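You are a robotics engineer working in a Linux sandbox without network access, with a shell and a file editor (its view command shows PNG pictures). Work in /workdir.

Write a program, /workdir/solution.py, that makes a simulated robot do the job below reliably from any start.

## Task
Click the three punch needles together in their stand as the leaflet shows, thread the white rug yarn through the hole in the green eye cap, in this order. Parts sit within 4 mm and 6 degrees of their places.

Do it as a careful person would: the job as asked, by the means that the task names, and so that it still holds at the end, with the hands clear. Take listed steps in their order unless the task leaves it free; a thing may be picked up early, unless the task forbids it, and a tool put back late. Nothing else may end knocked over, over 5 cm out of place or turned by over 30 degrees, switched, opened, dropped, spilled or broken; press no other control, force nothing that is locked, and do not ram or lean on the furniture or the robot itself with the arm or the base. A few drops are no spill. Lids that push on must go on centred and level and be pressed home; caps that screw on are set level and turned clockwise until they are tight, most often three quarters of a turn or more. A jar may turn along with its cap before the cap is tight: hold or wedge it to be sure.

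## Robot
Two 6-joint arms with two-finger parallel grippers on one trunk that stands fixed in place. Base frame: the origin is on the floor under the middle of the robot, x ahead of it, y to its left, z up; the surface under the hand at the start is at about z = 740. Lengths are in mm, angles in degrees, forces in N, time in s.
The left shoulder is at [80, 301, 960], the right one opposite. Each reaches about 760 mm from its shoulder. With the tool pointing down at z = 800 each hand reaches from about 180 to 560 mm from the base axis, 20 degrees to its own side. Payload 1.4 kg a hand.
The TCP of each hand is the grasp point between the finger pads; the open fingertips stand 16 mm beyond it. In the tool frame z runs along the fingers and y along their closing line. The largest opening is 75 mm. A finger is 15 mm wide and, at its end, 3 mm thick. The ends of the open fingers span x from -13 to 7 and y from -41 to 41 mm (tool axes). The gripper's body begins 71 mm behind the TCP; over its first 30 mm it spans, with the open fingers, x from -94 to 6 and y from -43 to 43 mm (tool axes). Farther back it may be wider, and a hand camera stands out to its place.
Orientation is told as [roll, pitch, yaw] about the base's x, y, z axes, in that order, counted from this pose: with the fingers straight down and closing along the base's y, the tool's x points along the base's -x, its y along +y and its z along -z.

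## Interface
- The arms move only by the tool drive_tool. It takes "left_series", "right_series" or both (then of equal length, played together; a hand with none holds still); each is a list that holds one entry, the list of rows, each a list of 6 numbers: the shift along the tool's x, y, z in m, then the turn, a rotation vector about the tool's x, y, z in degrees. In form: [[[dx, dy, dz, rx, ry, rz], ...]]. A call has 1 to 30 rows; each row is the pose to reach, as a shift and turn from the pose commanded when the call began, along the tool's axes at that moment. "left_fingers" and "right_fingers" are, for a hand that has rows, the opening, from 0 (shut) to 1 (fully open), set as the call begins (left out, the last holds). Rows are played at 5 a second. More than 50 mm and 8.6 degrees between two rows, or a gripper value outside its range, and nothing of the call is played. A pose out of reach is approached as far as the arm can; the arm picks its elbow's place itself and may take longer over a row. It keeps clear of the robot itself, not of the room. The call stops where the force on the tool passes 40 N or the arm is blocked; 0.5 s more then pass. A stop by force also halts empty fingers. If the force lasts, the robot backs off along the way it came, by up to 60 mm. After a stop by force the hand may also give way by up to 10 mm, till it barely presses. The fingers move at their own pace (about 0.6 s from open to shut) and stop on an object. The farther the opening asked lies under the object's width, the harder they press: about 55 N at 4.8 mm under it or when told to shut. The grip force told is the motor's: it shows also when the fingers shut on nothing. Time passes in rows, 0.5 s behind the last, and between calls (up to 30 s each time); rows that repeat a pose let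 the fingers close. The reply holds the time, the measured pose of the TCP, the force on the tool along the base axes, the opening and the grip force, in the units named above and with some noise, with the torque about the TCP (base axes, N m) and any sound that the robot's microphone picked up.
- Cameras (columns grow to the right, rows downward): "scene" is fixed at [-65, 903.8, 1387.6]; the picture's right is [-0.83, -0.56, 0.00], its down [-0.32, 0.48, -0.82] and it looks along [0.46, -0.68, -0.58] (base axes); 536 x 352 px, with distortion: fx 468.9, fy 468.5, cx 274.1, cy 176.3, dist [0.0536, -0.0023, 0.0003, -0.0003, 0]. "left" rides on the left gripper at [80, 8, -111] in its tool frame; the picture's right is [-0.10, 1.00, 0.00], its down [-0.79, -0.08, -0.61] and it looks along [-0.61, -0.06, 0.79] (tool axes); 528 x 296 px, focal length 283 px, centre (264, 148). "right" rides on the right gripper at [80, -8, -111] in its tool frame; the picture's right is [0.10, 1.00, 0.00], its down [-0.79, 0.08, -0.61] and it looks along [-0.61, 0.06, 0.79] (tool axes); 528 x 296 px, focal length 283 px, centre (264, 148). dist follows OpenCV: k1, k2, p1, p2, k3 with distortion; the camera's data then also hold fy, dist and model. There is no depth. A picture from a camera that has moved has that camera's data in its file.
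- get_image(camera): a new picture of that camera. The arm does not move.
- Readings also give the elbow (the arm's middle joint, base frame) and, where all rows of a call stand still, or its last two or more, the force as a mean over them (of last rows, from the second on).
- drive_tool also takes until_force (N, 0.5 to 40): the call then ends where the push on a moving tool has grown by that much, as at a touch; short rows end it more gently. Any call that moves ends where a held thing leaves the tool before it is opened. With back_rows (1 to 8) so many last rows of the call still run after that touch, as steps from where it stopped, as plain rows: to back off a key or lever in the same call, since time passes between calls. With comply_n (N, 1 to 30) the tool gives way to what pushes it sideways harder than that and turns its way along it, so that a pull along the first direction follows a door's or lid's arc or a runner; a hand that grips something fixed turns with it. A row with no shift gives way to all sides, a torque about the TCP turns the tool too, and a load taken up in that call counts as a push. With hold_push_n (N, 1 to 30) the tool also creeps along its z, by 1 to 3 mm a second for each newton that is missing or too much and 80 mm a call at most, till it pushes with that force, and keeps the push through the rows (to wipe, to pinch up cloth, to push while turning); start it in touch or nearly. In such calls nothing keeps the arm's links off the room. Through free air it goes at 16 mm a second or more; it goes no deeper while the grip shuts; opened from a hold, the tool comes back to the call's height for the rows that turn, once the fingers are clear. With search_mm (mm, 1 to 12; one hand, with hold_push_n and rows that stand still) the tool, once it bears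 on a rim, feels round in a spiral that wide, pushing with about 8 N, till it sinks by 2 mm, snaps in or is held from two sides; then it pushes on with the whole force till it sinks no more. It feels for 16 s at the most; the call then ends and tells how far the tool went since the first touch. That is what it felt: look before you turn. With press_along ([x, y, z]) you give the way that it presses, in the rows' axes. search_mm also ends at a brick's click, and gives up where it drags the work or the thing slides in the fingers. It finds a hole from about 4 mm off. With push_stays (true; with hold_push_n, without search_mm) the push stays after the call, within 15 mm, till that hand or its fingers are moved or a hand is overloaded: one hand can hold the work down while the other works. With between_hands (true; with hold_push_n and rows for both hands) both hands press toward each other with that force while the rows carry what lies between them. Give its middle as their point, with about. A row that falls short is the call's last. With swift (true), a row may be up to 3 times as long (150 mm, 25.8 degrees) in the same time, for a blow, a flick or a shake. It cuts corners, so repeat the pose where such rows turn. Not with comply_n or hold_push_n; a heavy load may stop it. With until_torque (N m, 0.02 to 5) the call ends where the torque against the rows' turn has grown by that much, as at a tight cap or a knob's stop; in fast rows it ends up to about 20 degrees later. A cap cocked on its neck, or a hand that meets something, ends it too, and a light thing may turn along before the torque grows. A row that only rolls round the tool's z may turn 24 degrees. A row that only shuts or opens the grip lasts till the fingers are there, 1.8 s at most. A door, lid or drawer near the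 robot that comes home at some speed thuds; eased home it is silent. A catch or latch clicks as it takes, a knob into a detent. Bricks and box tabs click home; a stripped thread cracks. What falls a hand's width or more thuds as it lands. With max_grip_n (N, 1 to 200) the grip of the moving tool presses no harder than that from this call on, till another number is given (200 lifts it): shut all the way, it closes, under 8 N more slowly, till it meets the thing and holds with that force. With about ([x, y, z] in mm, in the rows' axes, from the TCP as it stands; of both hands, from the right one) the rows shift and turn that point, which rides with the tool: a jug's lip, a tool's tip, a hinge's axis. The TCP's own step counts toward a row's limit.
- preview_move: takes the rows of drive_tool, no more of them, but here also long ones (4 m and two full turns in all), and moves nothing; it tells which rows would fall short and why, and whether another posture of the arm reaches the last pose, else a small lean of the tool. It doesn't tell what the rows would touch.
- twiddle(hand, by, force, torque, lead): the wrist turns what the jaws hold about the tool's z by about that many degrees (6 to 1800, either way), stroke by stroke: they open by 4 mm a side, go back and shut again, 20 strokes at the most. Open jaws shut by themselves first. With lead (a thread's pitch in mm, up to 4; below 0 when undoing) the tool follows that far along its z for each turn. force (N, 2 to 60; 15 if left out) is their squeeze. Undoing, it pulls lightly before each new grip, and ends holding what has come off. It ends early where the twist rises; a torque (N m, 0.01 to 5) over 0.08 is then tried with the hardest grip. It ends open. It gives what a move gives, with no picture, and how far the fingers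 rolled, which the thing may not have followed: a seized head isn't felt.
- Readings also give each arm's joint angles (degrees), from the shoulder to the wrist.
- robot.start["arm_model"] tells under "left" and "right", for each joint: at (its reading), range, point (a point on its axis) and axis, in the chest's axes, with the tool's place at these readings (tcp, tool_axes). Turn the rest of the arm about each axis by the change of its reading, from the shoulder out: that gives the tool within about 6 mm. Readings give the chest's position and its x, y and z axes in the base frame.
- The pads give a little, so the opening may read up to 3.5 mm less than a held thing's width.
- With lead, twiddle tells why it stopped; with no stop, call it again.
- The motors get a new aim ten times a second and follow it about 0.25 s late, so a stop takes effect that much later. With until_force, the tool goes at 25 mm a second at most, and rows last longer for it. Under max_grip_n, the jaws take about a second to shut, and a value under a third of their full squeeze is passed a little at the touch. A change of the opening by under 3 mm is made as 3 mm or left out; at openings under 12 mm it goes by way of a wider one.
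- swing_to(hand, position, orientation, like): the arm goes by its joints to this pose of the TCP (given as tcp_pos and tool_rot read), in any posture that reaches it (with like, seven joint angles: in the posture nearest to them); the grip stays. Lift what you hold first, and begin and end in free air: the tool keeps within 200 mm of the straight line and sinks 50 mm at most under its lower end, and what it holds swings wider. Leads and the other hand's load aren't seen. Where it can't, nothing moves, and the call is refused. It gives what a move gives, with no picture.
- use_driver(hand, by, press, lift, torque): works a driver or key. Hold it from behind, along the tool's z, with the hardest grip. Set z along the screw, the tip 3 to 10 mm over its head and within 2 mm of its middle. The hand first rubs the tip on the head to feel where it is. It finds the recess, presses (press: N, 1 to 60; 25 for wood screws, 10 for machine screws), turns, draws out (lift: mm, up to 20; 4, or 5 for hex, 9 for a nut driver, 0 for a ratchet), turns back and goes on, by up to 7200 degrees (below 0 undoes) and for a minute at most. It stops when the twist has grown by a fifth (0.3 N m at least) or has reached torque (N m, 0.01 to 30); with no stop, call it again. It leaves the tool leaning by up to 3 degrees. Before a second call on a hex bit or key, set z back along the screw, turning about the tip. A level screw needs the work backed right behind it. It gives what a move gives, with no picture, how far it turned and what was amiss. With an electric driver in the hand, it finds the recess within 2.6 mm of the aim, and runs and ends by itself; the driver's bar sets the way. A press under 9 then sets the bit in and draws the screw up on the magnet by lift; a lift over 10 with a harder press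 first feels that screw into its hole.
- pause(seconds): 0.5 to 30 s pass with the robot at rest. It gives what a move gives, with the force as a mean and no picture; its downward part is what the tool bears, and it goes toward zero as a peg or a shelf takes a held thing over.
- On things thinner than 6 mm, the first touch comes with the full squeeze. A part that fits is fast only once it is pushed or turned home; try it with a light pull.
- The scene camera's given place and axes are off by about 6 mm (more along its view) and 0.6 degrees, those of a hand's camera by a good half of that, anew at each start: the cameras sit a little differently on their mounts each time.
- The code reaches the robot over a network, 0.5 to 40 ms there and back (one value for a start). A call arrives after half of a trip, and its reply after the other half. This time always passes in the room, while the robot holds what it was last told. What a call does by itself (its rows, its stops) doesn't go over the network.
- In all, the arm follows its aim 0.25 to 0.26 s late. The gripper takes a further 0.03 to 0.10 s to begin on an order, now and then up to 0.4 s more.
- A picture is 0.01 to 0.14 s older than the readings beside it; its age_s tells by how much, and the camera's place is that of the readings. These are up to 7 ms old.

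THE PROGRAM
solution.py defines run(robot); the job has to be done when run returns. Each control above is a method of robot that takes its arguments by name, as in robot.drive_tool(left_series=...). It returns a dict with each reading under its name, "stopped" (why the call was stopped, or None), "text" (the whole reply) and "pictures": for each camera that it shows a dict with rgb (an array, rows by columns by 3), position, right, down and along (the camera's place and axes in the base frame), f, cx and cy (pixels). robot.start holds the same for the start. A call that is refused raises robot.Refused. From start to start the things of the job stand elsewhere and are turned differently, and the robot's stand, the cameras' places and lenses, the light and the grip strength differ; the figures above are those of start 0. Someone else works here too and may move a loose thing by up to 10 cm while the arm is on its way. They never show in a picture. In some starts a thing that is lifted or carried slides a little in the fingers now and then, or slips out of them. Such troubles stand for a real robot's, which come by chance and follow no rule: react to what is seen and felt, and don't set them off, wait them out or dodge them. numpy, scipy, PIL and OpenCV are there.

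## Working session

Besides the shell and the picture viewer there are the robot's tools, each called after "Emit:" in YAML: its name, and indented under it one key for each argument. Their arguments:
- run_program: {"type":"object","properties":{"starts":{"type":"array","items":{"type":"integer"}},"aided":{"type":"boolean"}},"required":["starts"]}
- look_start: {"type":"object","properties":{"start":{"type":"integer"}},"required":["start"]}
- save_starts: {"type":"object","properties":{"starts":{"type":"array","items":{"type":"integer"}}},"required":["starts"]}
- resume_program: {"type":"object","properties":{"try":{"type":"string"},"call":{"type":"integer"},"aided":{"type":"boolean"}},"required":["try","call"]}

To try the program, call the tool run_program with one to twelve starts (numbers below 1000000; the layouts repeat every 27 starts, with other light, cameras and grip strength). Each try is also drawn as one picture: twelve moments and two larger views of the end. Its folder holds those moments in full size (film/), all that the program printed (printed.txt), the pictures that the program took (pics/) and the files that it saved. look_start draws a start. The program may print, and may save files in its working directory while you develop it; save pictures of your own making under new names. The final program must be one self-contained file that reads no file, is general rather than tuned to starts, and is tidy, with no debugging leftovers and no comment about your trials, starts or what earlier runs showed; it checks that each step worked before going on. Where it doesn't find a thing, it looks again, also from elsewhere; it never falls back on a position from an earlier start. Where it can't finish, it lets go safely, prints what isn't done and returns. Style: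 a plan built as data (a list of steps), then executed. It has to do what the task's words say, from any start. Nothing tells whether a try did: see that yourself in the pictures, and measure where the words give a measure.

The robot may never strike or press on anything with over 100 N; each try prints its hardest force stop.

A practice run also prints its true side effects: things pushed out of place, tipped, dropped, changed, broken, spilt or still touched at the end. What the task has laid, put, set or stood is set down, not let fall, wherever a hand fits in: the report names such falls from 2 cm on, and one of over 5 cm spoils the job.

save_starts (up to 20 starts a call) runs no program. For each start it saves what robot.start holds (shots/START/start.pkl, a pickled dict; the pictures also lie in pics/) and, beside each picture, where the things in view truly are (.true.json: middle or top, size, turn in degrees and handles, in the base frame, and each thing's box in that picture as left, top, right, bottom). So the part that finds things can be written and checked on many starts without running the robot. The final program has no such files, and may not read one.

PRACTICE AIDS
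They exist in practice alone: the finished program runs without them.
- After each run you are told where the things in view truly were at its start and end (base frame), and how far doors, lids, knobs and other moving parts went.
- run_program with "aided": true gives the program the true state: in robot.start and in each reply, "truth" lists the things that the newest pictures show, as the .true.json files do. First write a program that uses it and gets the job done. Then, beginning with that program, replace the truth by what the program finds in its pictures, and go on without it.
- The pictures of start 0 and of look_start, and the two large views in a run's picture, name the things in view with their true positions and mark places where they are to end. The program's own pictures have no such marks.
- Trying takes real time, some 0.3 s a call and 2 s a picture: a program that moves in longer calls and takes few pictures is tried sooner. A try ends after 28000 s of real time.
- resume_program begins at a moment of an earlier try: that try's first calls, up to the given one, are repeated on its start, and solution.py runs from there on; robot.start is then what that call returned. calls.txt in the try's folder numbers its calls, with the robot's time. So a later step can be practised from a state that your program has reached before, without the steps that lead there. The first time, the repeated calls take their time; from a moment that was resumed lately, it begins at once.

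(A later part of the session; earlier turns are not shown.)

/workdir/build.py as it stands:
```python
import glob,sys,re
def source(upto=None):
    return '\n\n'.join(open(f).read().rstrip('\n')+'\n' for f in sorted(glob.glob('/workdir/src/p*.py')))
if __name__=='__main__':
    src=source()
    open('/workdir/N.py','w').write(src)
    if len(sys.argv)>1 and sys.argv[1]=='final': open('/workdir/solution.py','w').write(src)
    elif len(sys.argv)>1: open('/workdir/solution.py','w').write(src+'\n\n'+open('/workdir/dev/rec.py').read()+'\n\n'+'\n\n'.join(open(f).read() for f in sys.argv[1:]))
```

```bash
cd /workdir && cat src/p8_survey.py && cat dev/t_up.py
```

```text
# ---------------------------------------------------------------- surveying the table

WORK_AREA = np.array(list(itertools.product(np.arange(230.0, 800, 30), np.arange(-430.0, 700, 30), [TABLE])))


def view_worth(cameras, points, gap, boxes):
    """How well each camera pose would show each point past some boxes and fingers with a gap, from 0 to 1."""
    local = carry(inverse(cameras), points)
    across, down = (np.moveaxis(local[..., :2] / np.maximum(local[..., 2:], 1), -1, 0))
    clear = (np.abs(across) < 0.88) & (down > -0.48) & (down < np.minimum(np.abs(np.abs(across) - gap / 290) - 0.18, 0.3))
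    for box in boxes:
        clear &= ~box.hides(pos(cameras), points)
    steep = (pos(cameras)[:, None, 2] - points[:, 2]) / norm(local)
    return clear * np.clip(380 / norm(local), 0, 1) ** 2 * np.clip(2.2 * steep - 0.9, 0, 1)


def sweep(cell, points, wants, count, distances=(280, 400), hands=HANDS, together=False, boxes=()):
    """Take pictures from the postures that best show the wanted points, bit by bit or all together."""
    options = [cell.viewpoints(hand, points, distances, (0, 45), 8000, cell.shapes() + cell.parked_shapes(OTHER[hand]))
               for hand in hands]
    owner = np.repeat(hands, [len(q) for q, _ in options])
    q, cameras = (np.concatenate(part) for part in zip(*options))
    gap, chosen = max(cell.arms[hand].gap for hand in hands), []
    worth = np.vstack([view_worth(some, points, gap, boxes) for some in np.array_split(cameras, 20)], dtype=np.float32)
    if together:
        worth *= np.mean(worth > 0, 1, keepdims=True) ** 6
    for _ in range(min(count, len(q))):
        apart = [np.minimum(1, 0.3 + norm(q[:, 3:] - q[k, 3:]) / 90) * (norm(pos(cameras) - pos(cameras[k])) > 60)
                 for k in chosen]
        chosen.append(np.argmax(worth @ wants * np.min(apart + [np.ones(len(q))], 0)))
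        wants *= 1 - 0.6 * worth[chosen[-1]]
    pictures = []
    for hand in sorted(set(owner[chosen]), key=lambda hand: -norm(cell.arms[hand].q - PARK)):
        cell.park(OTHER[hand])
        own = [k for k in chosen if owner[k] == hand]
        while own:
            own.sort(key=lambda k: -norm(q[k] - cell.arms[hand].q))
            cell.go(str(hand), q[own.pop()])
            pictures.append(cell.look(str(hand)))
    return pictures


def search(cell, points, count):
    """Pictures of some points on the table, past what stands about and with the fingers shut."""
    for hand in HANDS:
        if cell.arms[hand].opening:
            cell.park(hand)
            cell.arms[hand].set_fingers(0)
    return sweep(cell, points, np.ones(len(points)), count, (220, 380), boxes=cell.boxes())


def searches(cell, near):
    """Ever more pictures: round a place, if there is one, then behind what stands about, then of the whole table."""
    spots = plan_points(TABLE + 4)[::6, ::6].reshape(-1, 3)
    gaps = np.min([box.distance(spots) for box in cell.boxes()], 0)
    nooks = spots[(gaps > 4) & (gaps < 34)]
    areas = [(nooks[nooks[:, 0] > np.median(nooks[:, 0])], 7), (WORK_AREA, 12), (nooks, 10), (WORK_AREA, 12)]
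    if near is not None and (around := (norm((spots - near)[:, :2]) < 135) & (gaps > 4)).any():
        areas.insert(0, (spots[around], 5))
    pictures = []
    for points, count in areas:
        pictures = pictures[-12:] + search(cell, points, count)
        yield pictures


def fit_mount(pictures, guess, doubt):
    """Where a camera sits on its gripper, from the outline of the fingers; the guess is good to about doubt."""
    told = [picture.place for picture in pictures]
    for picture in pictures:
        picture.place, picture.screens = np.eye(4), []
    seams = {round(picture.gap): finger_seam(picture.gap) for picture in pictures}

    def trace(place, span):
        return [Edges(picture, place, [seams[round(picture.gap)]], span) for picture in pictures]

    tool, _ = fit_outline(trace, inverse(guess), information(*[doubt] * 3, 0.4, 0.4, 0.4) * len(pictures) / 2,
                          np.geomspace(4.5 * doubt, 2, 6))
    for picture, place in zip(pictures, told):
        picture.place = place
    return inverse(tool)


def spot_stand(picture):
    """The stand's sighting in a picture that shows all three rings, however far off the camera's place is."""
    rings, eye, best = [], pos(picture.place), None
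    for colour in COLOURS:
        spots = [(picture.on_level(centre, STAND_TOP), area) for centre, area in picture.blobs(colour)]
        rings.append([spot for spot, area in spots if 300 < true_area(picture, spot, area) < 1500])
    for red, blue, green in itertools.product(*rings):
        if abs(norm(green - red) - 150) < 35 and norm((red + green) / 2 - blue) < 12:
            middle = eye + (blue - eye) * 150 / norm(green - red)
            guess = pose(about(2, bearing(green - red)), middle) @ at(y=-HOLES["blue"][1])
            place, (edges,) = fit_outline(lambda place, span: [STAND.trace(picture, place, span)], guess,
                                          information(10, 10, 15, 5, 5, 5), (6, 5, 3, 2))
            sighting = Sighting(edges, place)
            if sighting.hits > max(70, 0.6 * sighting.looked) and (best is None or sighting.hits > best.hits):
                best = sighting
    return best


def true_area(picture, spot, pixels):
    """The area square to the line of sight of so many pixels at a spot."""
    local = picture.local(spot)
    return pixels * local[2] ** 3 / norm(local) / picture.f[0] ** 2


def level(place, height):
    """The upright pose nearest to a place, at a height."""
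    return pose(about(2, bearing(rot(place)[:, 0])), [*pos(place)[:2], height])


def resting_poses(part):
    """The ways a part may stand, lie or lean on the table or hang on the point block."""
    tilts = {"point": (90, 76, 106), "handle": (93, 82, 103), "cap": (90, 135)}[part.kind]
    axes = [heading(h) * math.sin(math.radians(t)) + UP * math.cos(math.radians(t))
            for t in tilts for h in range(0, 360, 12 if part.kind != "cap" else 30)]
    poses = pose(frame_along(np.array(axes)), np.zeros(3))
    poses[:, 2, 3] = TABLE - part.lowest(poses)
    heights = [-part.stages[0, 0]] + [BLOCK_SIZE[2] + 7] * (part.kind == "point")
    return np.array([*(at(z=TABLE + height) for height in heights), *poses])


def colour_match(part, places, pictures):
    """For each place, the matching less the mismatching area of the part's colours, and the area in view."""
    gain, area, views = np.zeros(len(places)), np.zeros(len(places)), 1e-9
    for picture in pictures:
        weight = min(1, 350 / norm(picture.local(pos(places[0])))) ** 2
        views += weight
        for drum in part.drums:
            points, areas = drum.patches()
            points, areas = carry(places, points), areas @ np.swapaxes(rot(places), -1, -2)
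            facing = np.maximum(np.sum(areas * unit(pos(picture.place) - points), -1), 0) * weight
            facing *= picture.shows(points[0].mean(0))
            match = picture.sample(drum.colour, points) - (0.2 if drum.colour == "grey" else 0.4)
            gain += np.sum(facing * np.maximum(match, picture.sample("black", points) - 1.05), -1)
            area += facing.sum(-1)
    return gain / views, area / views


def likely_poses(part, picture, pixel, pictures, rng):
    """Gain, area and place of the resting pose behind a pixel that best explains the colours, and of its reverse."""
    def match(places):
        gains, areas = colour_match(part, places, pictures)
        return gains - 40 * (part.kind == "cap") * (places[:, 2, 2] < 0.9), areas

    def polished(place):
        for size in (1.4, 1, 0.6, 0.35):
            jitter = rng.normal(size=(30, 3)) * size * (np.arange(30) > 0)[:, None]
            trials = pose(about(2, 6 * jitter[:, 2]) @ rot(place), pos(place) + jitter * [2.5, 2.5, 0])
            gains, areas = match(trials)
            place = trials[gains.argmax()]
        return gains.max(), areas[gains.argmax()], place

    places = resting_poses(part)
    places[:, :3, 3] = picture.on_level(np.tile(pixel, (len(places), 1)), places[:, 2, 3])
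    results = [polished(places[k]) for k in np.argsort(-match(places)[0])[:1 if part.kind == "cap" else 3]]
    best = max(results, key=lambda result: result[0])
    pivot = at(*carry(best[2], part.middles()[0]))
    return [best] if best[2][2, 2] > 0.9 else [best, polished(rolled(pivot, 180) @ inverse(pivot) @ best[2])]


def on_work_area(cell, spot):
    """Whether a spot on the table is before the robot and not behind the leaflet."""
    hidden = [shape.distance(spot) < -3 for shape in cell.furniture.get("leaflet", [])[1:]]
    return norm(WORK_AREA - spot).min() < 70 and not any(hidden)


def spot_parts(cell, pictures, names):
    """Search the pictures for loose parts; gives the place of each that is found."""
    taken = [name for name in cell.known() if name not in names]
    shapes = [THINGS[name].shape(cell.place(name)) for name in taken] + cell.screens()
    found = {}
    for colour in {PARTS[name].colour for name in names}:
        own = [THINGS[name].shape(cell.place(name)) for name in taken if THINGS[name].colour in (colour, "")]
        blobs = [(area, picture, centre) for picture in pictures for centre, area in picture.blobs(colour)]
        tried, offers = [], []
        for area, picture, centre in sorted(blobs, key=lambda blob: -blob[0]):
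            spots = picture.on_level(np.tile(centre, (4, 1)), TABLE + np.array([9.0, 20, 34, 47]))
            if (not 90 < true_area(picture, spots[0], area) < 900 or norm(spots[0] - pos(picture.place)) > 750
                    or not on_work_area(cell, spots[0]) or any(norm(spots - spot).min() < 9 for spot in tried) or any(s.distance(spots).min() < 3 for s in own)):
                continue
            views = [[view for view in pictures if view.shows(spot, 6)
                      and not hidden_by(shapes, pos(view.place), spot[None])[0]] for spot in spots]
            around = np.array([(0, 0, 0), *(4 * heading(np.arange(0, 360, 60)))])
            support = [np.mean([view.sample(colour, spot + around).max() for view in seen] or [0])
                       for spot, seen in zip(spots, views)]
            if max(support) < 0.55:
                continue
            k = int(np.argmax(np.array(support) - [0, 0.05, 0.1, 0.1]))
            tried.append(spots[k])
            near = sorted(views[k], key=lambda view: norm(view.local(spots[k])))[:5]
            fits = [(*fit, part) for part in PARTS.values() if part.colour == colour
                    for fit in likely_poses(part, picture, centre, near, cell.rng)]
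            for gain, seen_area, guess, part in fits:
                if part.name in names and gain > max(0.75 * max(fit[0] for fit in fits), 0.12 * seen_area):
                    place, share = refine_part(part, guess, near, shapes)
                    offers.append((share + gain / seen_area, part.name, place, share))
        for _, name, place, share in sorted(offers, key=lambda offer: -offer[0]):
            apart = all(norm(pos(place) - pos(other)) > 10 for other in found.values())
            if name not in found and share > 0.45 and apart:
                found[name] = place
    return found


def refine_part(part, guess, pictures, shapes):
    """Fit a part's outline in several pictures; gives its place and the share of its outline that is seen."""
    place, traced = fit_outline(lambda place, span: [part.trace(view, place, span, shapes) for view in pictures],
                                guess, information(3, 3, 3, 5, 5, 1), (4, 3, 2))
    return place, sum(edges.hits(place) for edges in traced) / max(20, sum(edges.looked for edges in traced))


def lying(part, spots, bearings):
    """Poses in which a part rests flat on the table: a cap upright, the others on their sides."""
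    tilt, height = {"point": (90, 8), "handle": (92.5, 13), "cap": (0, 6.5)}[part.kind]
    return pose(about(2, bearings + 90) @ about(0, tilt), spots * [1, 1, 0] + (TABLE + height) * UP)


def resting(part, place, tolerance=3.0):
    """A place set onto the table where it nearly lies flat there, with the spread of its errors."""
    axis = rot(place)[:, 2]
    flat = lying(part, pos(place), bearing(axis))
    if angle_between(axis, rot(flat)[:, 2]) < (30 if part.kind == "cap" else 5) and abs(flat[2, 3] - place[2, 3]) < tolerance:
        return flat, (3, 3, 0.05, 0.05, 0.05, 0.01) if part.kind == "cap" else (3, 0.1, 3, 0.4, 4, 0.01)
    return pose(frame_along(axis), pos(place)), (3, 3, 3, 4, 4, 0.01)


def calibrate(cell, pictures):
    """Find the stand, the furniture and the parts in the survey's pictures, and with them the errors of the arms.

    The first round lets the arms' own motion tell where their cameras sit; the second begins from there.
    """
    belief = cell.belief
    own = {hand: [picture for picture in pictures if picture.camera == hand] for hand in HANDS}
    for hand in HANDS:
        belief.mounts[hand] = fit_mount(own[hand], cell.told_mounts[hand], 3.3)
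    belief.reset_arms(5.0)
    for picture in pictures:
        cell.situate(picture)
    views = [(picture, {"stand": sighting}) for picture in pictures if (sighting := spot_stand(picture))]
    if len({picture.camera for picture, _ in views}) < len(HANDS):
        raise Trouble("the stand is not in sight of both hands")
    stand = level(views[0][0].place @ views[0][1]["stand"].relative, STAND_TOP)
    belief.put("stand", stand, (60, 60, 0.2, 0.1, 0.1, 15))
    belief.absorb(views, 1.5, 6)
    for first in (True, False):
        for picture in pictures:
            cell.situate(picture)
        cell.furniture = {"leaflet": leaflet_shapes(spot_leaflet(pictures, cell.rng))}
        for name, place in spot_parts(cell, pictures, list(PARTS)).items():
            belief.put(name, *resting(PARTS[name], place, 5))
        views = [(picture, cell.sightings(picture)[0]) for picture in pictures]
        for hand in () if first else HANDS:
            belief.mounts[hand] = fit_mount(own[hand], nudge(belief.error(hand, "flange")) @ belief.mounts[hand], 1.3)
        belief.reset_arms(5.0 * first)
        belief.put("stand", level(cell.place("stand"), STAND_TOP), (20, 20, 0.2, 0.1, 0.1, 5))
        for name in set(cell.known()) & set(PARTS):
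            belief.loosen(name, np.where(np.diag(belief.cov)[belief.slots[name]] > 4, 8, 0))
        belief.absorb(views, 1.2, 6)
    for picture in pictures:
        cell.situate(picture)
    cell.furniture = spot_furniture(cell, pictures)
    cell.block_home = pos(cell.furniture["point block"][0].place)
    cell.yarn_map = YarnMap(cell, pictures)
    cell.yarn = next((end.line for end in cell.yarn_map.ends(cell)), None)
    spots = [pos(cell.place(name)) for name in cell.known()] + [pos(shapes[0].place) for shapes in cell.furniture.values()]
    mark_border(cell, [*spots, *carry(cell.furniture["point block"][0].place, BLOCK_SIZE * [[-0.5], [0.5]])])
    cell.span = np.minimum(np.min(spots, 0) + [25, 0, 0], pos(stand) - [110, 200, 0]), np.minimum(np.max(spots, 0), 620)


def take_survey(cell):
    """Pictures of the whole table, and by each hand of the stand, with open and with shut fingers."""
    for hand in HANDS:
        cell.park(hand)
        cell.arms[hand].set_fingers(0)
    x, y, _ = WORK_AREA.T
    pictures = sweep(cell, WORK_AREA, np.where((x < 760) & (y > -350) & (y < 660), 1, 0.3), 14)
    seen = [(sighting.hits, picture.place @ sighting.relative) for picture in pictures if (sighting := spot_stand(picture))]
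    if not seen:
        raise Trouble("the stand is not to be found")
    rings = STAND.middles()[::2, None] + 35 * heading(np.arange(0, 360, 60))
    rings = carry(max(seen, key=lambda pair: pair[0])[1], rings.reshape(-1, 3))
    for hand, opening in itertools.product(sorted(HANDS, key=lambda hand: hand != pictures[-1].camera), (0, FULL_GAP)):
        cell.arms[hand].set_fingers(opening)
        pictures += sweep(cell, rings, np.ones(len(rings)), 2, (260, 450), (hand,), together=True)
    return pictures


def survey(cell):
    """Learn where everything is."""
    calibrate(cell, take_survey(cell))


def find_stand(cell):
    """Find the stand anew by its rings, with what stands in it, if the latest pictures have missed it."""
    if not cell.stand_misses:
        return
    last = cell.place("stand")
    with cell.supposing([Box(last, STAND_SIZE + [200, 200, 230])]):
        points = carry(last, cell.rng.uniform(-1, 1, (150, 3)) * [190, 130, 0])
        pictures = sweep(cell, points, np.ones(len(points)), 5, (300, 480))
    plans = [in_plan(picture, np.dstack([picture.likeness(colour) for colour in COLOURS]), STAND_TOP) for picture in pictures]
    maps = sum(image * weight[..., None] for image, weight in plans) / (0.02 + sum(weight for _, weight in plans))[..., None]
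    ring = heading(np.arange(0, 360, 15))[:, :2]
    points = np.vstack([HOLES[colour] + radius * ring for colour in COLOURS for radius in (14, 23)])
    weights = np.repeat(np.kron(np.eye(3), [[1], [-0.6]]), len(ring), 0)
    place = match_plan(maps, points, lambda yaw: weights, bearing(rot(last)[:, 0]) + np.arange(-45, 46, 3), cell.rng)
    cell.belief.put("stand", level(place, STAND_TOP), (3, 3, 0.2, 0.1, 0.1, 2))
    views = [(picture, cell.sightings(picture)[0]) for picture in pictures]
    if sum("stand" in found for _, found in views) < 2:
        cell.belief.put("stand", last, (3, 3, 0.2, 0.1, 0.1, 2))
        raise Trouble("the stand is not to be found")
    cell.belief.absorb(views, 1.0, 4)
    cell.stand_misses = 0


def find_block(cell):
    """Find the point block anew near where it is believed to be."""
    last = cell.furniture["point block"][0]
    points = carry(last.place, cell.rng.uniform(-1, 1, (80, 3)) * [95, 50, 0] + last.size[2] / 2 * UP)
    pictures = sweep(cell, points, np.ones(len(points)), 4, (240, 400), together=True)
    block = spot_block(pictures, [cell.shape("stand"), *cell.furniture["skein"], *cell.furniture["leaflet"]], cell.rng)
    if norm(pos(block.place) - pos(last.place)) < 40:
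        cell.furniture["point block"] = [block]


def note_parts(cell, pictures, name):
    """Look for a part in pictures, along with any of its colour whose place is not known."""
    names = [other for other in PARTS if other == name or other not in cell.known()]
    found = spot_parts(cell, pictures, names)
    for other, place in found.items():
        for mistaken in cell.known():
            if mistaken in PARTS and cell.parent(mistaken) is None and norm(pos(cell.place(mistaken)) - pos(place)) < 12:
                cell.forget(mistaken)
        cell.belief.put(other, *resting(PARTS[other], place))
    if found:
        cell.belief.absorb([(picture, cell.sightings(picture, list(found))[0]) for picture in pictures], 1.0, 4)
        mark_border(cell, [pos(place) for place in found.values()])
    return name in found


def from_elsewhere(picture, target):
    """A rating of lines of sight that likes those far from the one of a picture."""
    return lambda sights: np.minimum(angle_between(sights, target - pos(picture.place)) / 35, 1) ** 2


def confirm_part(cell, name):
    """Make a loose part out afresh in two close pictures, or forget it."""
    target = pos(cell.place(name))
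    pictures = [cell.view(target, (0, 40))]
    pictures.append(cell.view(target, (0, 50), (pictures[0].camera,), from_elsewhere(pictures[0], target)))
    if note_parts(cell, pictures, name) and norm(pos(cell.place(name)) - target) < 45:
        return True
    if name in cell.known():
        cell.forget(name)
    return False


def locate(cell, name):
    """Find a loose part: where it was, round there, or anywhere on the table."""
    if name in cell.known() and confirm_part(cell, name):
        return
    for pictures in searches(cell, cell.last_seen.get(name)):
        if note_parts(cell, pictures, name) and confirm_part(cell, name):
            return
    raise Trouble(f"the {name} is not to be found")
from ck import *
old=Cell.thing
def new(self,name):
    t=THINGS[name]
    if name!='stand' and t.kind=='point' and self.parent(name)!='stand': return t
    return old(self,name)
for d in sys.argv[1:]:
    for k,nn,cell,p,T in looks(d):
        if k>140: break
        for n in cell.known():
            if n in PARTS and PARTS[n].kind=='point' and cell.parent(n)!='stand' and nn==n and cell.belief.place(n,p.postures)[2,2]>0.9:
                out=[]
                for f in (old,new):
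                    Cell.thing=f;found,missed=cell.sightings(p,[n]);s=found.get(n)
                    P=cell.belief.place(n,p.postures)
                    out.append('%d/%d %s'%(s.hits,s.looked,np.round(s.residuals(inverse(p.place)@P).__matmul__(s.residuals(inverse(p.place)@P)),1)) if s else 'MISS' if missed else '-')
                print(d[4:],k,p.camera[0],n[:3],cell.parent(n),'slant',round(angle_between(pos(p.place)-pos(P),P[:3,2])),out)
```

```bash
cd /workdir && export OMP_NUM_THREADS=1 OPENBLAS_NUM_THREADS=1 && python3 build.py && cd dev && timeout 500 python3 t_up.py 039_start78 039_start61 038_start51 2>&1 | head -80
```

```text
start78 42 l blu None slant 34 ['MISS', '29/39 767.6']
start78 43 l blu None slant 39 ['18/28 293.9', '27/42 450.3']
start78 44 l blu None slant 26 ['20/30 91.0', '36/42 312.6']
start78 45 l blu None slant 32 ['16/28 7.6', '35/43 49.4']
start78 46 l blu left slant 34 ['-', '12/21 5.4']
start78 47 l blu left slant 34 ['-', '12/16 2.3']
start78 48 r blu left slant 66 ['-', '-']
start78 49 l blu left slant 34 ['-', '13/16 13.0']
start78 50 r blu left slant 66 ['-', '-']
start78 51 l blu left slant 34 ['MISS', '13/16 13.9']
start78 111 l gre left slant 93 ['22/27 12.4', '22/27 12.4']
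start78 112 r gre left slant 51 ['18/27 36.2', '18/27 36.2']
start78 113 l gre left slant 94 ['22/27 18.2', '22/27 18.2']
start78 114 r gre left slant 48 ['15/20 23.2', '15/20 23.2']
start78 115 l gre left slant 95 ['19/26 33.8', '19/26 33.8']
start78 116 r gre left slant 48 ['16/19 15.8', '16/19 15.8']
start78 117 l gre left slant 96 ['21/26 30.6', '21/26 30.6']
start78 130 r red right slant 91 ['27/33 16.4', '27/33 16.4']
start78 131 l red right slant 41 ['17/21 20.0', '17/21 20.0']
start78 132 r red right slant 92 ['29/36 43.1', '29/36 43.1']
start78 133 l red right slant 39 ['-', '12/17 17.0']
start78 134 r red right slant 92 ['31/35 22.6', '31/35 22.6']
start78 135 l red right slant 39 ['-', '12/19 14.3']
start78 136 r red right slant 92 ['31/36 27.1', '31/36 27.1']
start61 34 l blu left slant 97 ['MISS', 'MISS']
start61 35 r blu left slant 65 ['-', '-']
start61 36 l blu left slant 97 ['27/34 38.4', '27/34 38.4']
start61 37 r blu left slant 62 ['-', '-']
start61 38 l blu left slant 97 ['27/36 22.4', '27/36 22.4']
start61 39 r blu left slant 64 ['-', '-']
start61 40 l blu left slant 97 ['23/31 37.1', '23/31 37.1']
start61 60 l red left slant 92 ['20/25 24.9', '20/25 24.9']
start61 61 r red left slant 58 ['18/22 39.4', '18/22 39.4']
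start61 62 l red left slant 92 ['MISS', 'MISS']
start61 63 r red left slant 56 ['15/18 23.2', '15/18 23.2']
start61 64 l red left slant 93 ['MISS', 'MISS']
start61 65 r red left slant 56 ['16/18 8.2', '16/18 8.2']
start61 66 l red left slant 93 ['22/25 65.9', '22/25 65.9']
start61 68 l gre None slant 24 ['21/30 31.1', '36/44 14.6']
start61 69 l gre None slant 50 ['39/42 13.5', '39/42 13.5']
start61 70 l gre None slant 48 ['37/40 80.9', '37/40 80.9']
start61 71 l gre None slant 59 ['35/42 64.3', '35/42 64.3']
start61 72 l gre left slant 64 ['20/26 77.2', '20/26 77.2']
start61 73 l gre left slant 65 ['22/28 11.9', '22/28 11.9']
start61 74 r gre left slant 56 ['17/17 9.7', '17/17 9.7']
start61 75 l gre left slant 66 ['25/29 25.8', '25/29 25.8']
start61 76 r gre left slant 54 ['16/17 19.5', '16/17 19.5']
start61 77 l gre left slant 67 ['26/29 14.9', '26/29 14.9']
start61 78 r gre left slant 53 ['17/19 36.3', '17/19 36.3']
start61 79 l gre left slant 71 ['28/31 15.2', '28/31 15.2']
start51 42 l blu None slant 24 ['14/30 326.3', '35/42 77.4']
start51 43 l blu None slant 46 ['37/41 629.7', '36/41 640.2']
start51 44 l blu None slant 14 ['MISS', '38/42 408.4']
start51 45 l blu None slant 10 ['30/30 147.1', '42/42 416.4']
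start51 46 l blu None slant 13 ['MISS', '36/42 59.8']
start51 47 l blu None slant 19 ['MISS', '36/42 64.1']
start51 48 l blu left slant 21 ['-', '14/23 59.5']
start51 49 l blu left slant 21 ['-', '11/19 21.0']
start51 50 r blu left slant 79 ['14/24 129.7', '14/24 129.7']
start51 51 l blu left slant 21 ['-', '10/17 8.0']
start51 52 r blu left slant 78 ['18/29 118.8', '18/29 118.8']
start51 53 l blu left slant 25 ['-', '14/20 2.1']
start51 54 r blu left slant 78 ['19/26 44.1', '19/26 44.1']
start51 55 l blu left slant 27 ['-', '15/24 24.3']
start51 68 l gre left slant 101 ['28/29 18.8', '28/29 18.8']
start51 69 r gre left slant 57 ['17/32 64.1', '17/32 64.1']
start51 70 l gre left slant 98 ['22/28 57.9', '22/28 57.9']
start51 71 r gre left slant 55 ['15/24 64.1', '15/24 64.1']
start51 72 l gre left slant 97 ['22/28 37.1', '22/28 37.1']
start51 73 r gre left slant 56 ['15/22 12.9', '15/22 12.9']
start51 74 l gre left slant 97 ['21/27 25.7', '21/27 25.7']
start51 87 r red right slant 92 ['MISS', 'MISS']
start51 88 l red right slant 61 ['10/18 33.0', '10/18 33.0']
start51 89 r red right slant 94 ['MISS', 'MISS']
start51 90 l red right slant 59 ['-', '-']
start51 91 r red right slant 94 ['MISS', 'MISS']
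start51 92 l red right slant 59 ['11/16 7.7', '11/16 7.7']
start51 93 r red right slant 93 ['21/32 37.5', '21/32 37.5']
```

```bash
cd /workdir && cat src/p2_room.py && cat dev/ed.py && cat dev/ck.py && sed -n 1,200p dev/full.py | grep -n "instrument" -A14 | head -80
```

```text
# ---------------------------------------------------------------- clearance

@dataclass
class Box:
    place: np.ndarray
    size: np.ndarray

    def distance(self, points):
        d = np.abs((points - pos(self.place)) @ rot(self.place)) - np.asarray(self.size) / 2
        return norm(np.maximum(d, 0)) + np.minimum(d.max(-1), 0)

    def bounds(self):
        return pos(self.place), norm(np.asarray(self.size)) / 2

    def hides(self, eyes, points):
        """Whether it stands between each of some eyes and each of some points."""
        eyes, points = carry(inverse(self.place), eyes)[:, None], carry(inverse(self.place), points)
        near, far = ((side * self.size - eyes) / (points - eyes + 1e-9) for side in (-0.5, 0.5))
        return np.minimum(near, far).max(-1) < np.minimum(np.maximum(near, far).min(-1), 1)


@dataclass
class Rod:
    start: np.ndarray
    end: np.ndarray
    radius: float

    def distance(self, points):
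        along = self.end - self.start
        t = np.clip((points - self.start) @ along / max(along @ along, 1e-9), 0, 1)
        return norm(points - self.start - t[..., None] * along) - self.radius

    def bounds(self):
        return (self.start + self.end) / 2, norm(self.end - self.start) / 2 + self.radius


@dataclass
class Lathe:
    """A stack of cylinders (low, high, radius) about the z of its place."""
    place: np.ndarray
    stages: np.ndarray

    def distance(self, points):
        local = (points - pos(self.place)) @ rot(self.place)
        low, high, radius = self.stages.T
        out = np.hypot(local[..., :1], local[..., 1:2]) - radius
        along = np.maximum(low - local[..., 2:], local[..., 2:] - high)
        return (np.hypot(np.maximum(out, 0), np.maximum(along, 0)) + np.minimum(np.maximum(out, along), 0)).min(-1)

    def bounds(self):
        return pos(self.place), math.hypot(np.abs(self.stages[:, :2]).max(), self.stages[:, 2].max())


FINGER_SECTIONS = (  # z, least and greatest x, thickness
    (15.2, -8.3, 5.8, 2.6), (9, -12.5, 6.3, 3.4), (1, -18, 6.8, 4.4), (-7, -23, 7.3, 5.4), (-15, -28, 7.6, 6.5),
    (-26, -36, 7.6, 11.3), (-40, -46, 7.6, 17.3), (-52, -66, 7.6, 22), (-62, -94, 7.6, 23))


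def gripper_balls(hand, gap):
    """Balls (x, y, z, radius) that outline the gripper in its tool frame."""
    balls = []
    for z, back, front, thick in FINGER_SECTIONS:
        for x in np.linspace(back, front, 2 + int((front - back) / (10 if z > -20 else 20))):
            balls += [(x, s * (gap / 2 + y), z, 0) for s in (-1, 1) for y in (0, thick)]
    for x, y in itertools.product((-82, -57, -31, -6), (-31, -10, 10, 31)):
        balls += [(x, y, -74, 13), (x, y, -88, 13)]
    balls += [(-44, 0, z, 31) for z in (-115, -145, -175)]
    balls += [(x, 8 * SIDE[hand], -115, 7) for x in (0, 20, 40, 60)]
    balls += [(88, 8 * SIDE[hand], -121, 22)]
    return np.array(balls, float)


def link_balls(hand, q):
    """Centres and radii of balls that outline the arm's links, from the wrist to the shoulder."""
    shoulder, elbow, pitch, wrist, link, _ = arm_chain(hand, q)
    centres = [wrist + spin(link, [x, 0, 0]) for x in (45.0, 75.0)] + [wrist, (wrist + pitch) / 2, pitch]
    centres += [pitch + f * (elbow - pitch) for f in (0.2, 0.4, 0.6, 0.8, 1)]
    centres += [shoulder + f * (elbow - shoulder) for f in (0.75, 0.5)]
    return np.stack(centres, -2), np.array([42.0, 42, 38, 38, 46, 42, 42, 44, 50, 60, 45, 45])


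def arm_shapes(hand, q, tool, gap):
    """An arm as an obstacle to the other one."""
    shoulder, elbow, pitch, wrist, link, _ = arm_chain(hand, q)
    camera = carry(tool, [88, 8 * SIDE[hand], -121])
    return [Rod(shoulder, elbow, 55), Rod(elbow, pitch, 56), Rod(pitch, wrist, 46),
            Rod(wrist, wrist + spin(link, [70.0, 0, 0]), 46), Rod(wrist, carry(tool, [-44, 0, -120]), 33),
            Rod(carry(tool, [-20, 0, -115]), camera, 8), Rod(camera, camera, 22)] + finger_boxes(tool, gap)


def finger_boxes(tool, gap):
    boxes = [Box(tool @ at(-44, 0, -80), np.array([100, max(86, gap + 46), 38]))]
    for (z0, *_), (z1, back, front, thick) in zip(FINGER_SECTIONS, FINGER_SECTIONS[1:]):
        size = np.array([front - back, gap + 2 * thick, z0 - z1])
        boxes.append(Box(tool @ at((back + front) / 2, 0, (z0 + z1) / 2), size))
    return boxes


TRUNK = [Box(at(z=817), np.array([320.0, 870, 66])), Rod(np.array([-45.0, 0, 850]), np.array([-45.0, 0, 1600]), 35),
         *(Rod(arm_base(hand) - 120 * UP, arm_base(hand), 50) for hand in HANDS)]


def clearance(points, radii, obstacles, reach=60.0):
    """Distance of each ball to the obstacles, up to reach."""
    flat = points.reshape(-1, 3)
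    room, sizes = np.full(len(flat), float(reach)), np.resize(radii, len(flat))
    squares = np.sum(flat**2, -1)
    for shape in obstacles:
        centre, size = shape.bounds()
        near = squares - 2 * flat @ centre + centre @ centre < (size + reach + sizes) ** 2
        if near.any():
            room[near] = np.minimum(room[near], shape.distance(flat[near]) - sizes[near])
    return room.reshape(points.shape[:-1])


def body_room(hand, q, balls):
    """How far an arm with these balls at its hand stays from the robot's trunk and both its upper arms."""
    shoulder, elbow, *_, tool = arm_chain(hand, q)
    links, radii = link_balls(hand, q)
    balls = balls[(balls[:, 3] > 0) | (np.arange(len(balls)) % 5 == 0)]
    points, radii = np.concatenate([carry(tool, balls[:, :3]), links[..., :-2, :]], -2), np.append(balls[:, 3], radii[:-2])
    way, along = (points - shoulder[..., None, :])[..., :-6, :], unit(elbow - shoulder)[..., None, :]
    beside = norm(way - np.clip(np.sum(way * along, -1, keepdims=True), 0, UPPER_ARM) * along) - radii[:-6] - 55
    other = Rod(arm_base(OTHER[hand]), arm_base(OTHER[hand]) + UPPER_ARM * UP, 50)
    return np.minimum(clearance(points, radii, [*TRUNK, other], 45).min(-1), beside.min(-1))
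import os; os.chdir("/workdir")
def sub(f,a,b,n=1):
    f=f if '/' in f else 'src/'+[x for x in __import__('os').listdir('src') if x.startswith(f)][0]
    s=open(f).read();assert a in s,(f,a);open(f,'w').write(s.replace(a,b,n))
def between(f,a,b,new):
    f=f if '/' in f else 'src/'+[x for x in __import__('os').listdir('src') if x.startswith(f)][0]
    s=open(f).read();i=s.index(a);j=s.index(b,i+1) if b else len(s);open(f,'w').write(s[:i]+new+s[j:])
from looks import *
import glob,plot,os
def ck(d,n=None):
    fs=sorted(glob.glob(f'/workdir/runs/{d}/ck_*.pkl'));f=fs[0] if n is None else [x for x in fs if int(x[-8:-4])<=n][-1]
    return Un(open(f,'rb')).load()[1]
def plan_image(cell,pics,s=None):
    for p in pics: cell.situate(p)
    tot=w=0
    for p in pics:
        im,k=in_plan(p,p.rgb,TABLE+5);k=k**3;tot=tot+im*k[...,None];w=w+k[...,None]
    im=cv2.resize((tot/(w+1e-9)).clip(0,255).astype(np.uint8)[...,::-1],None,fx=1.5,fy=1.5)
    px=lambda P:np.round(((np.asarray(P)[...,:2]-PLAN_CORNER)/PLAN_STEP+.5)*1.5).astype(np.int32)
    for n,shapes in list(cell.furniture.items())+[('stand',[cell.shape('stand')])]:
        for b in shapes:
            if isinstance(b,Box): cv2.polylines(im,[cv2.convexHull(px(carry(b.place,np.array(list(itertools.product((-.5,.5),repeat=3)))*b.size)))],True,{'leaflet':(255,0,0),'skein':(0,0,255),'point block':(0,160,0),'handle rest':(255,0,255)}.get(n,(0,255,255)),1)
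    for n in cell.known():
        if n in PARTS: cv2.circle(im,tuple(px(pos(cell.place(n)))),9,(0,0,0),1)
    if cell.yarn is not None: cv2.polylines(im,[px(cell.yarn)],False,(0,0,255),1);cv2.circle(im,tuple(px(cell.yarn[0])),4,(255,0,0),1)
    im=np.ascontiguousarray(np.rot90(im[:,::1][::-1],1)[:, :])
    if s is not None: cv2.putText(im,str(s),(5,20),0,.7,(0,0,255),2)
    return im
def draw_boxes(cell,p,names=None,scale=1.5):
    im=cv2.resize(p.rgb.clip(0,255).astype(np.uint8)[...,::-1],None,fx=scale,fy=scale,interpolation=cv2.INTER_CUBIC)
    C=np.array(list(itertools.product((-.5,.5),repeat=3)))
    for n,shapes in cell.furniture.items():
        if names and n not in names: continue
        for b in shapes:
            if not isinstance(b,Box): continue
            for a,c in itertools.combinations(C,2):
                if np.abs(a-c).sum()==1:
                    P=carry(b.place,np.linspace(a,c,80)*b.size);P=P[p.local(P)[:,2]>20]
                    for u in p.project(P): cv2.circle(im,tuple(int(x) for x in np.round(np.clip((u+.5)*scale-.5,-9999,9999))),1,{'leaflet':(255,0,0),'skein':(0,0,255),'point block':(0,160,0),'handle rest':(255,0,255)}.get(n,(0,255,255)),-1)
    return im
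def edge_crop(cell,p,n,half=40,scale=4):
    T=cell.belief.place(n,p.postures);o=OTHER[p.camera]
    sh=[THINGS[x].shape(cell.belief.place(x,p.postures)) for x in cell.known() if x!=n]+cell.screens()+arm_shapes(o,p.postures[o],cell.arms[o].tool,cell.arms[o].gap)
    s=cell.sight(p,n,cell.belief.doubts(p,[n])[n],sh);T=p.place@s.relative;th=cell.thing(n)
    E=th.trace(p,T,2,sh);c=carry(T,th.middles().mean(0));u=np.round(p.project(c)).astype(int);im=crop(p,c,half,scale)
    px=lambda v:tuple(int(x) for x in np.round((v-u+half+.5)*scale-.5))
    own=[] if th.stages is None else [Lathe(T,th.stages+[.4,-.4,-.8])]
    for d in th.drums:
        P=carry(T,d.outline(carry(inverse(T),pos(p.place)))[0]);P=P[p.shows(P,3)];P=P[~hidden_by(sh+own,pos(p.place),P)]
        for v in p.project(P): cv2.circle(im,px(v),1,(0,0,255),-1)
    for v,m in zip(p.project(carry(T,E.points)),E.misses(T)): cv2.circle(im,px(v),1,(0,255,0) if abs(m)<1.1 else (0,255,255),-1)
    cv2.putText(im,f'{s.hits}/{s.looked}',(3,14),0,.5,(255,255,255),1);return im
15:def instrument():
16-    g=globals()
17-    trace_all([n for n in ['survey','locate','confirm_part','note_parts','read_eye','close_on','pick','lay_down','seat','check_place','make_handy','set_in_place','click','plan_press','square_eye','eye_error','find_yarn','hand_over','take_end','pinch_yarn','lay_yarn','take_yarn','feed_yarn','draw_yarn','leave_yarn','hanging_end','recover','put_aside','find_stand','check_yarn','check_support','shove_block','make_room'] if n in g])
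18-    def after(name,fn):
19-        old=g[name]
20-        def new(*a,**k):
21-            r=old(*a,**k);fn(r,*a);return r
22-        g[name]=new
23-    ind=lambda *a:log('  '*DEPTH[0],*a)
24-    def held(r,cell,pics,*a):
25-        L=carry(cell.arms[cell.yarn_hand].tool,r);show_line(cell,pics,[L],'held',L[len(L)//2])
26-        ind(f'held {SHOT[0]} {length_of(r):.0f}mm',r[[0,len(r)//2,-1]].round(1).tolist(),'in eye frame',carry(inverse(eye_of(cell)),L[[0,-1]]).round(1).tolist(),yarn_truth(cell))
27-    after('held_end',held)
28-    after('level_end',lambda r,cell,p:held(r,cell,[p]))
29-    after('plan_shove',lambda r,cell,hand,m:ind('shove',hand,(pos(m.place)-cell.block_home).round(),round(r[0],2)));after('find_block',lambda r,cell:ind('block',(pos(cell.furniture['point block'][0].place)-cell.block_home).round(),truth_of(cell,'point block')))
--
67:    robot=Recorder(robot);instrument();t=time.process_time();robot.last=robot.start
68-    try:
69-        if robot.start['time']>1:
70-            path=resume_point(robot);cell,done=restore(robot,path)
71-            old=not hasattr(cell,'clicked')
72-            if old:
73-                first=pickle.load(open(path[:path.rindex('/')]+'/rec.pkl','rb'))[2]['pictures']
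74-                cell.__dict__.update(held=None,threaded=None,pinch=None,yarn_hand=None,clicked={n for n in PARTS if cell.is_seated(n)},gains={h:white_balance(Picture(first[h],h).rgb) for h in HANDS})
75-            plan=[Step("look the table over",survey,done=True)]+make_plan(cell)
76-            if old:
77-                for s in plan: s.done=s.subject!='yarn' and s.action is not finish
78-            else:
79-                for s,(w,d,f) in zip(plan,done): s.done=d and w==s.words
80-            FIX(cell,plan);execute(cell,plan)
81-        else: real_run(robot)
```

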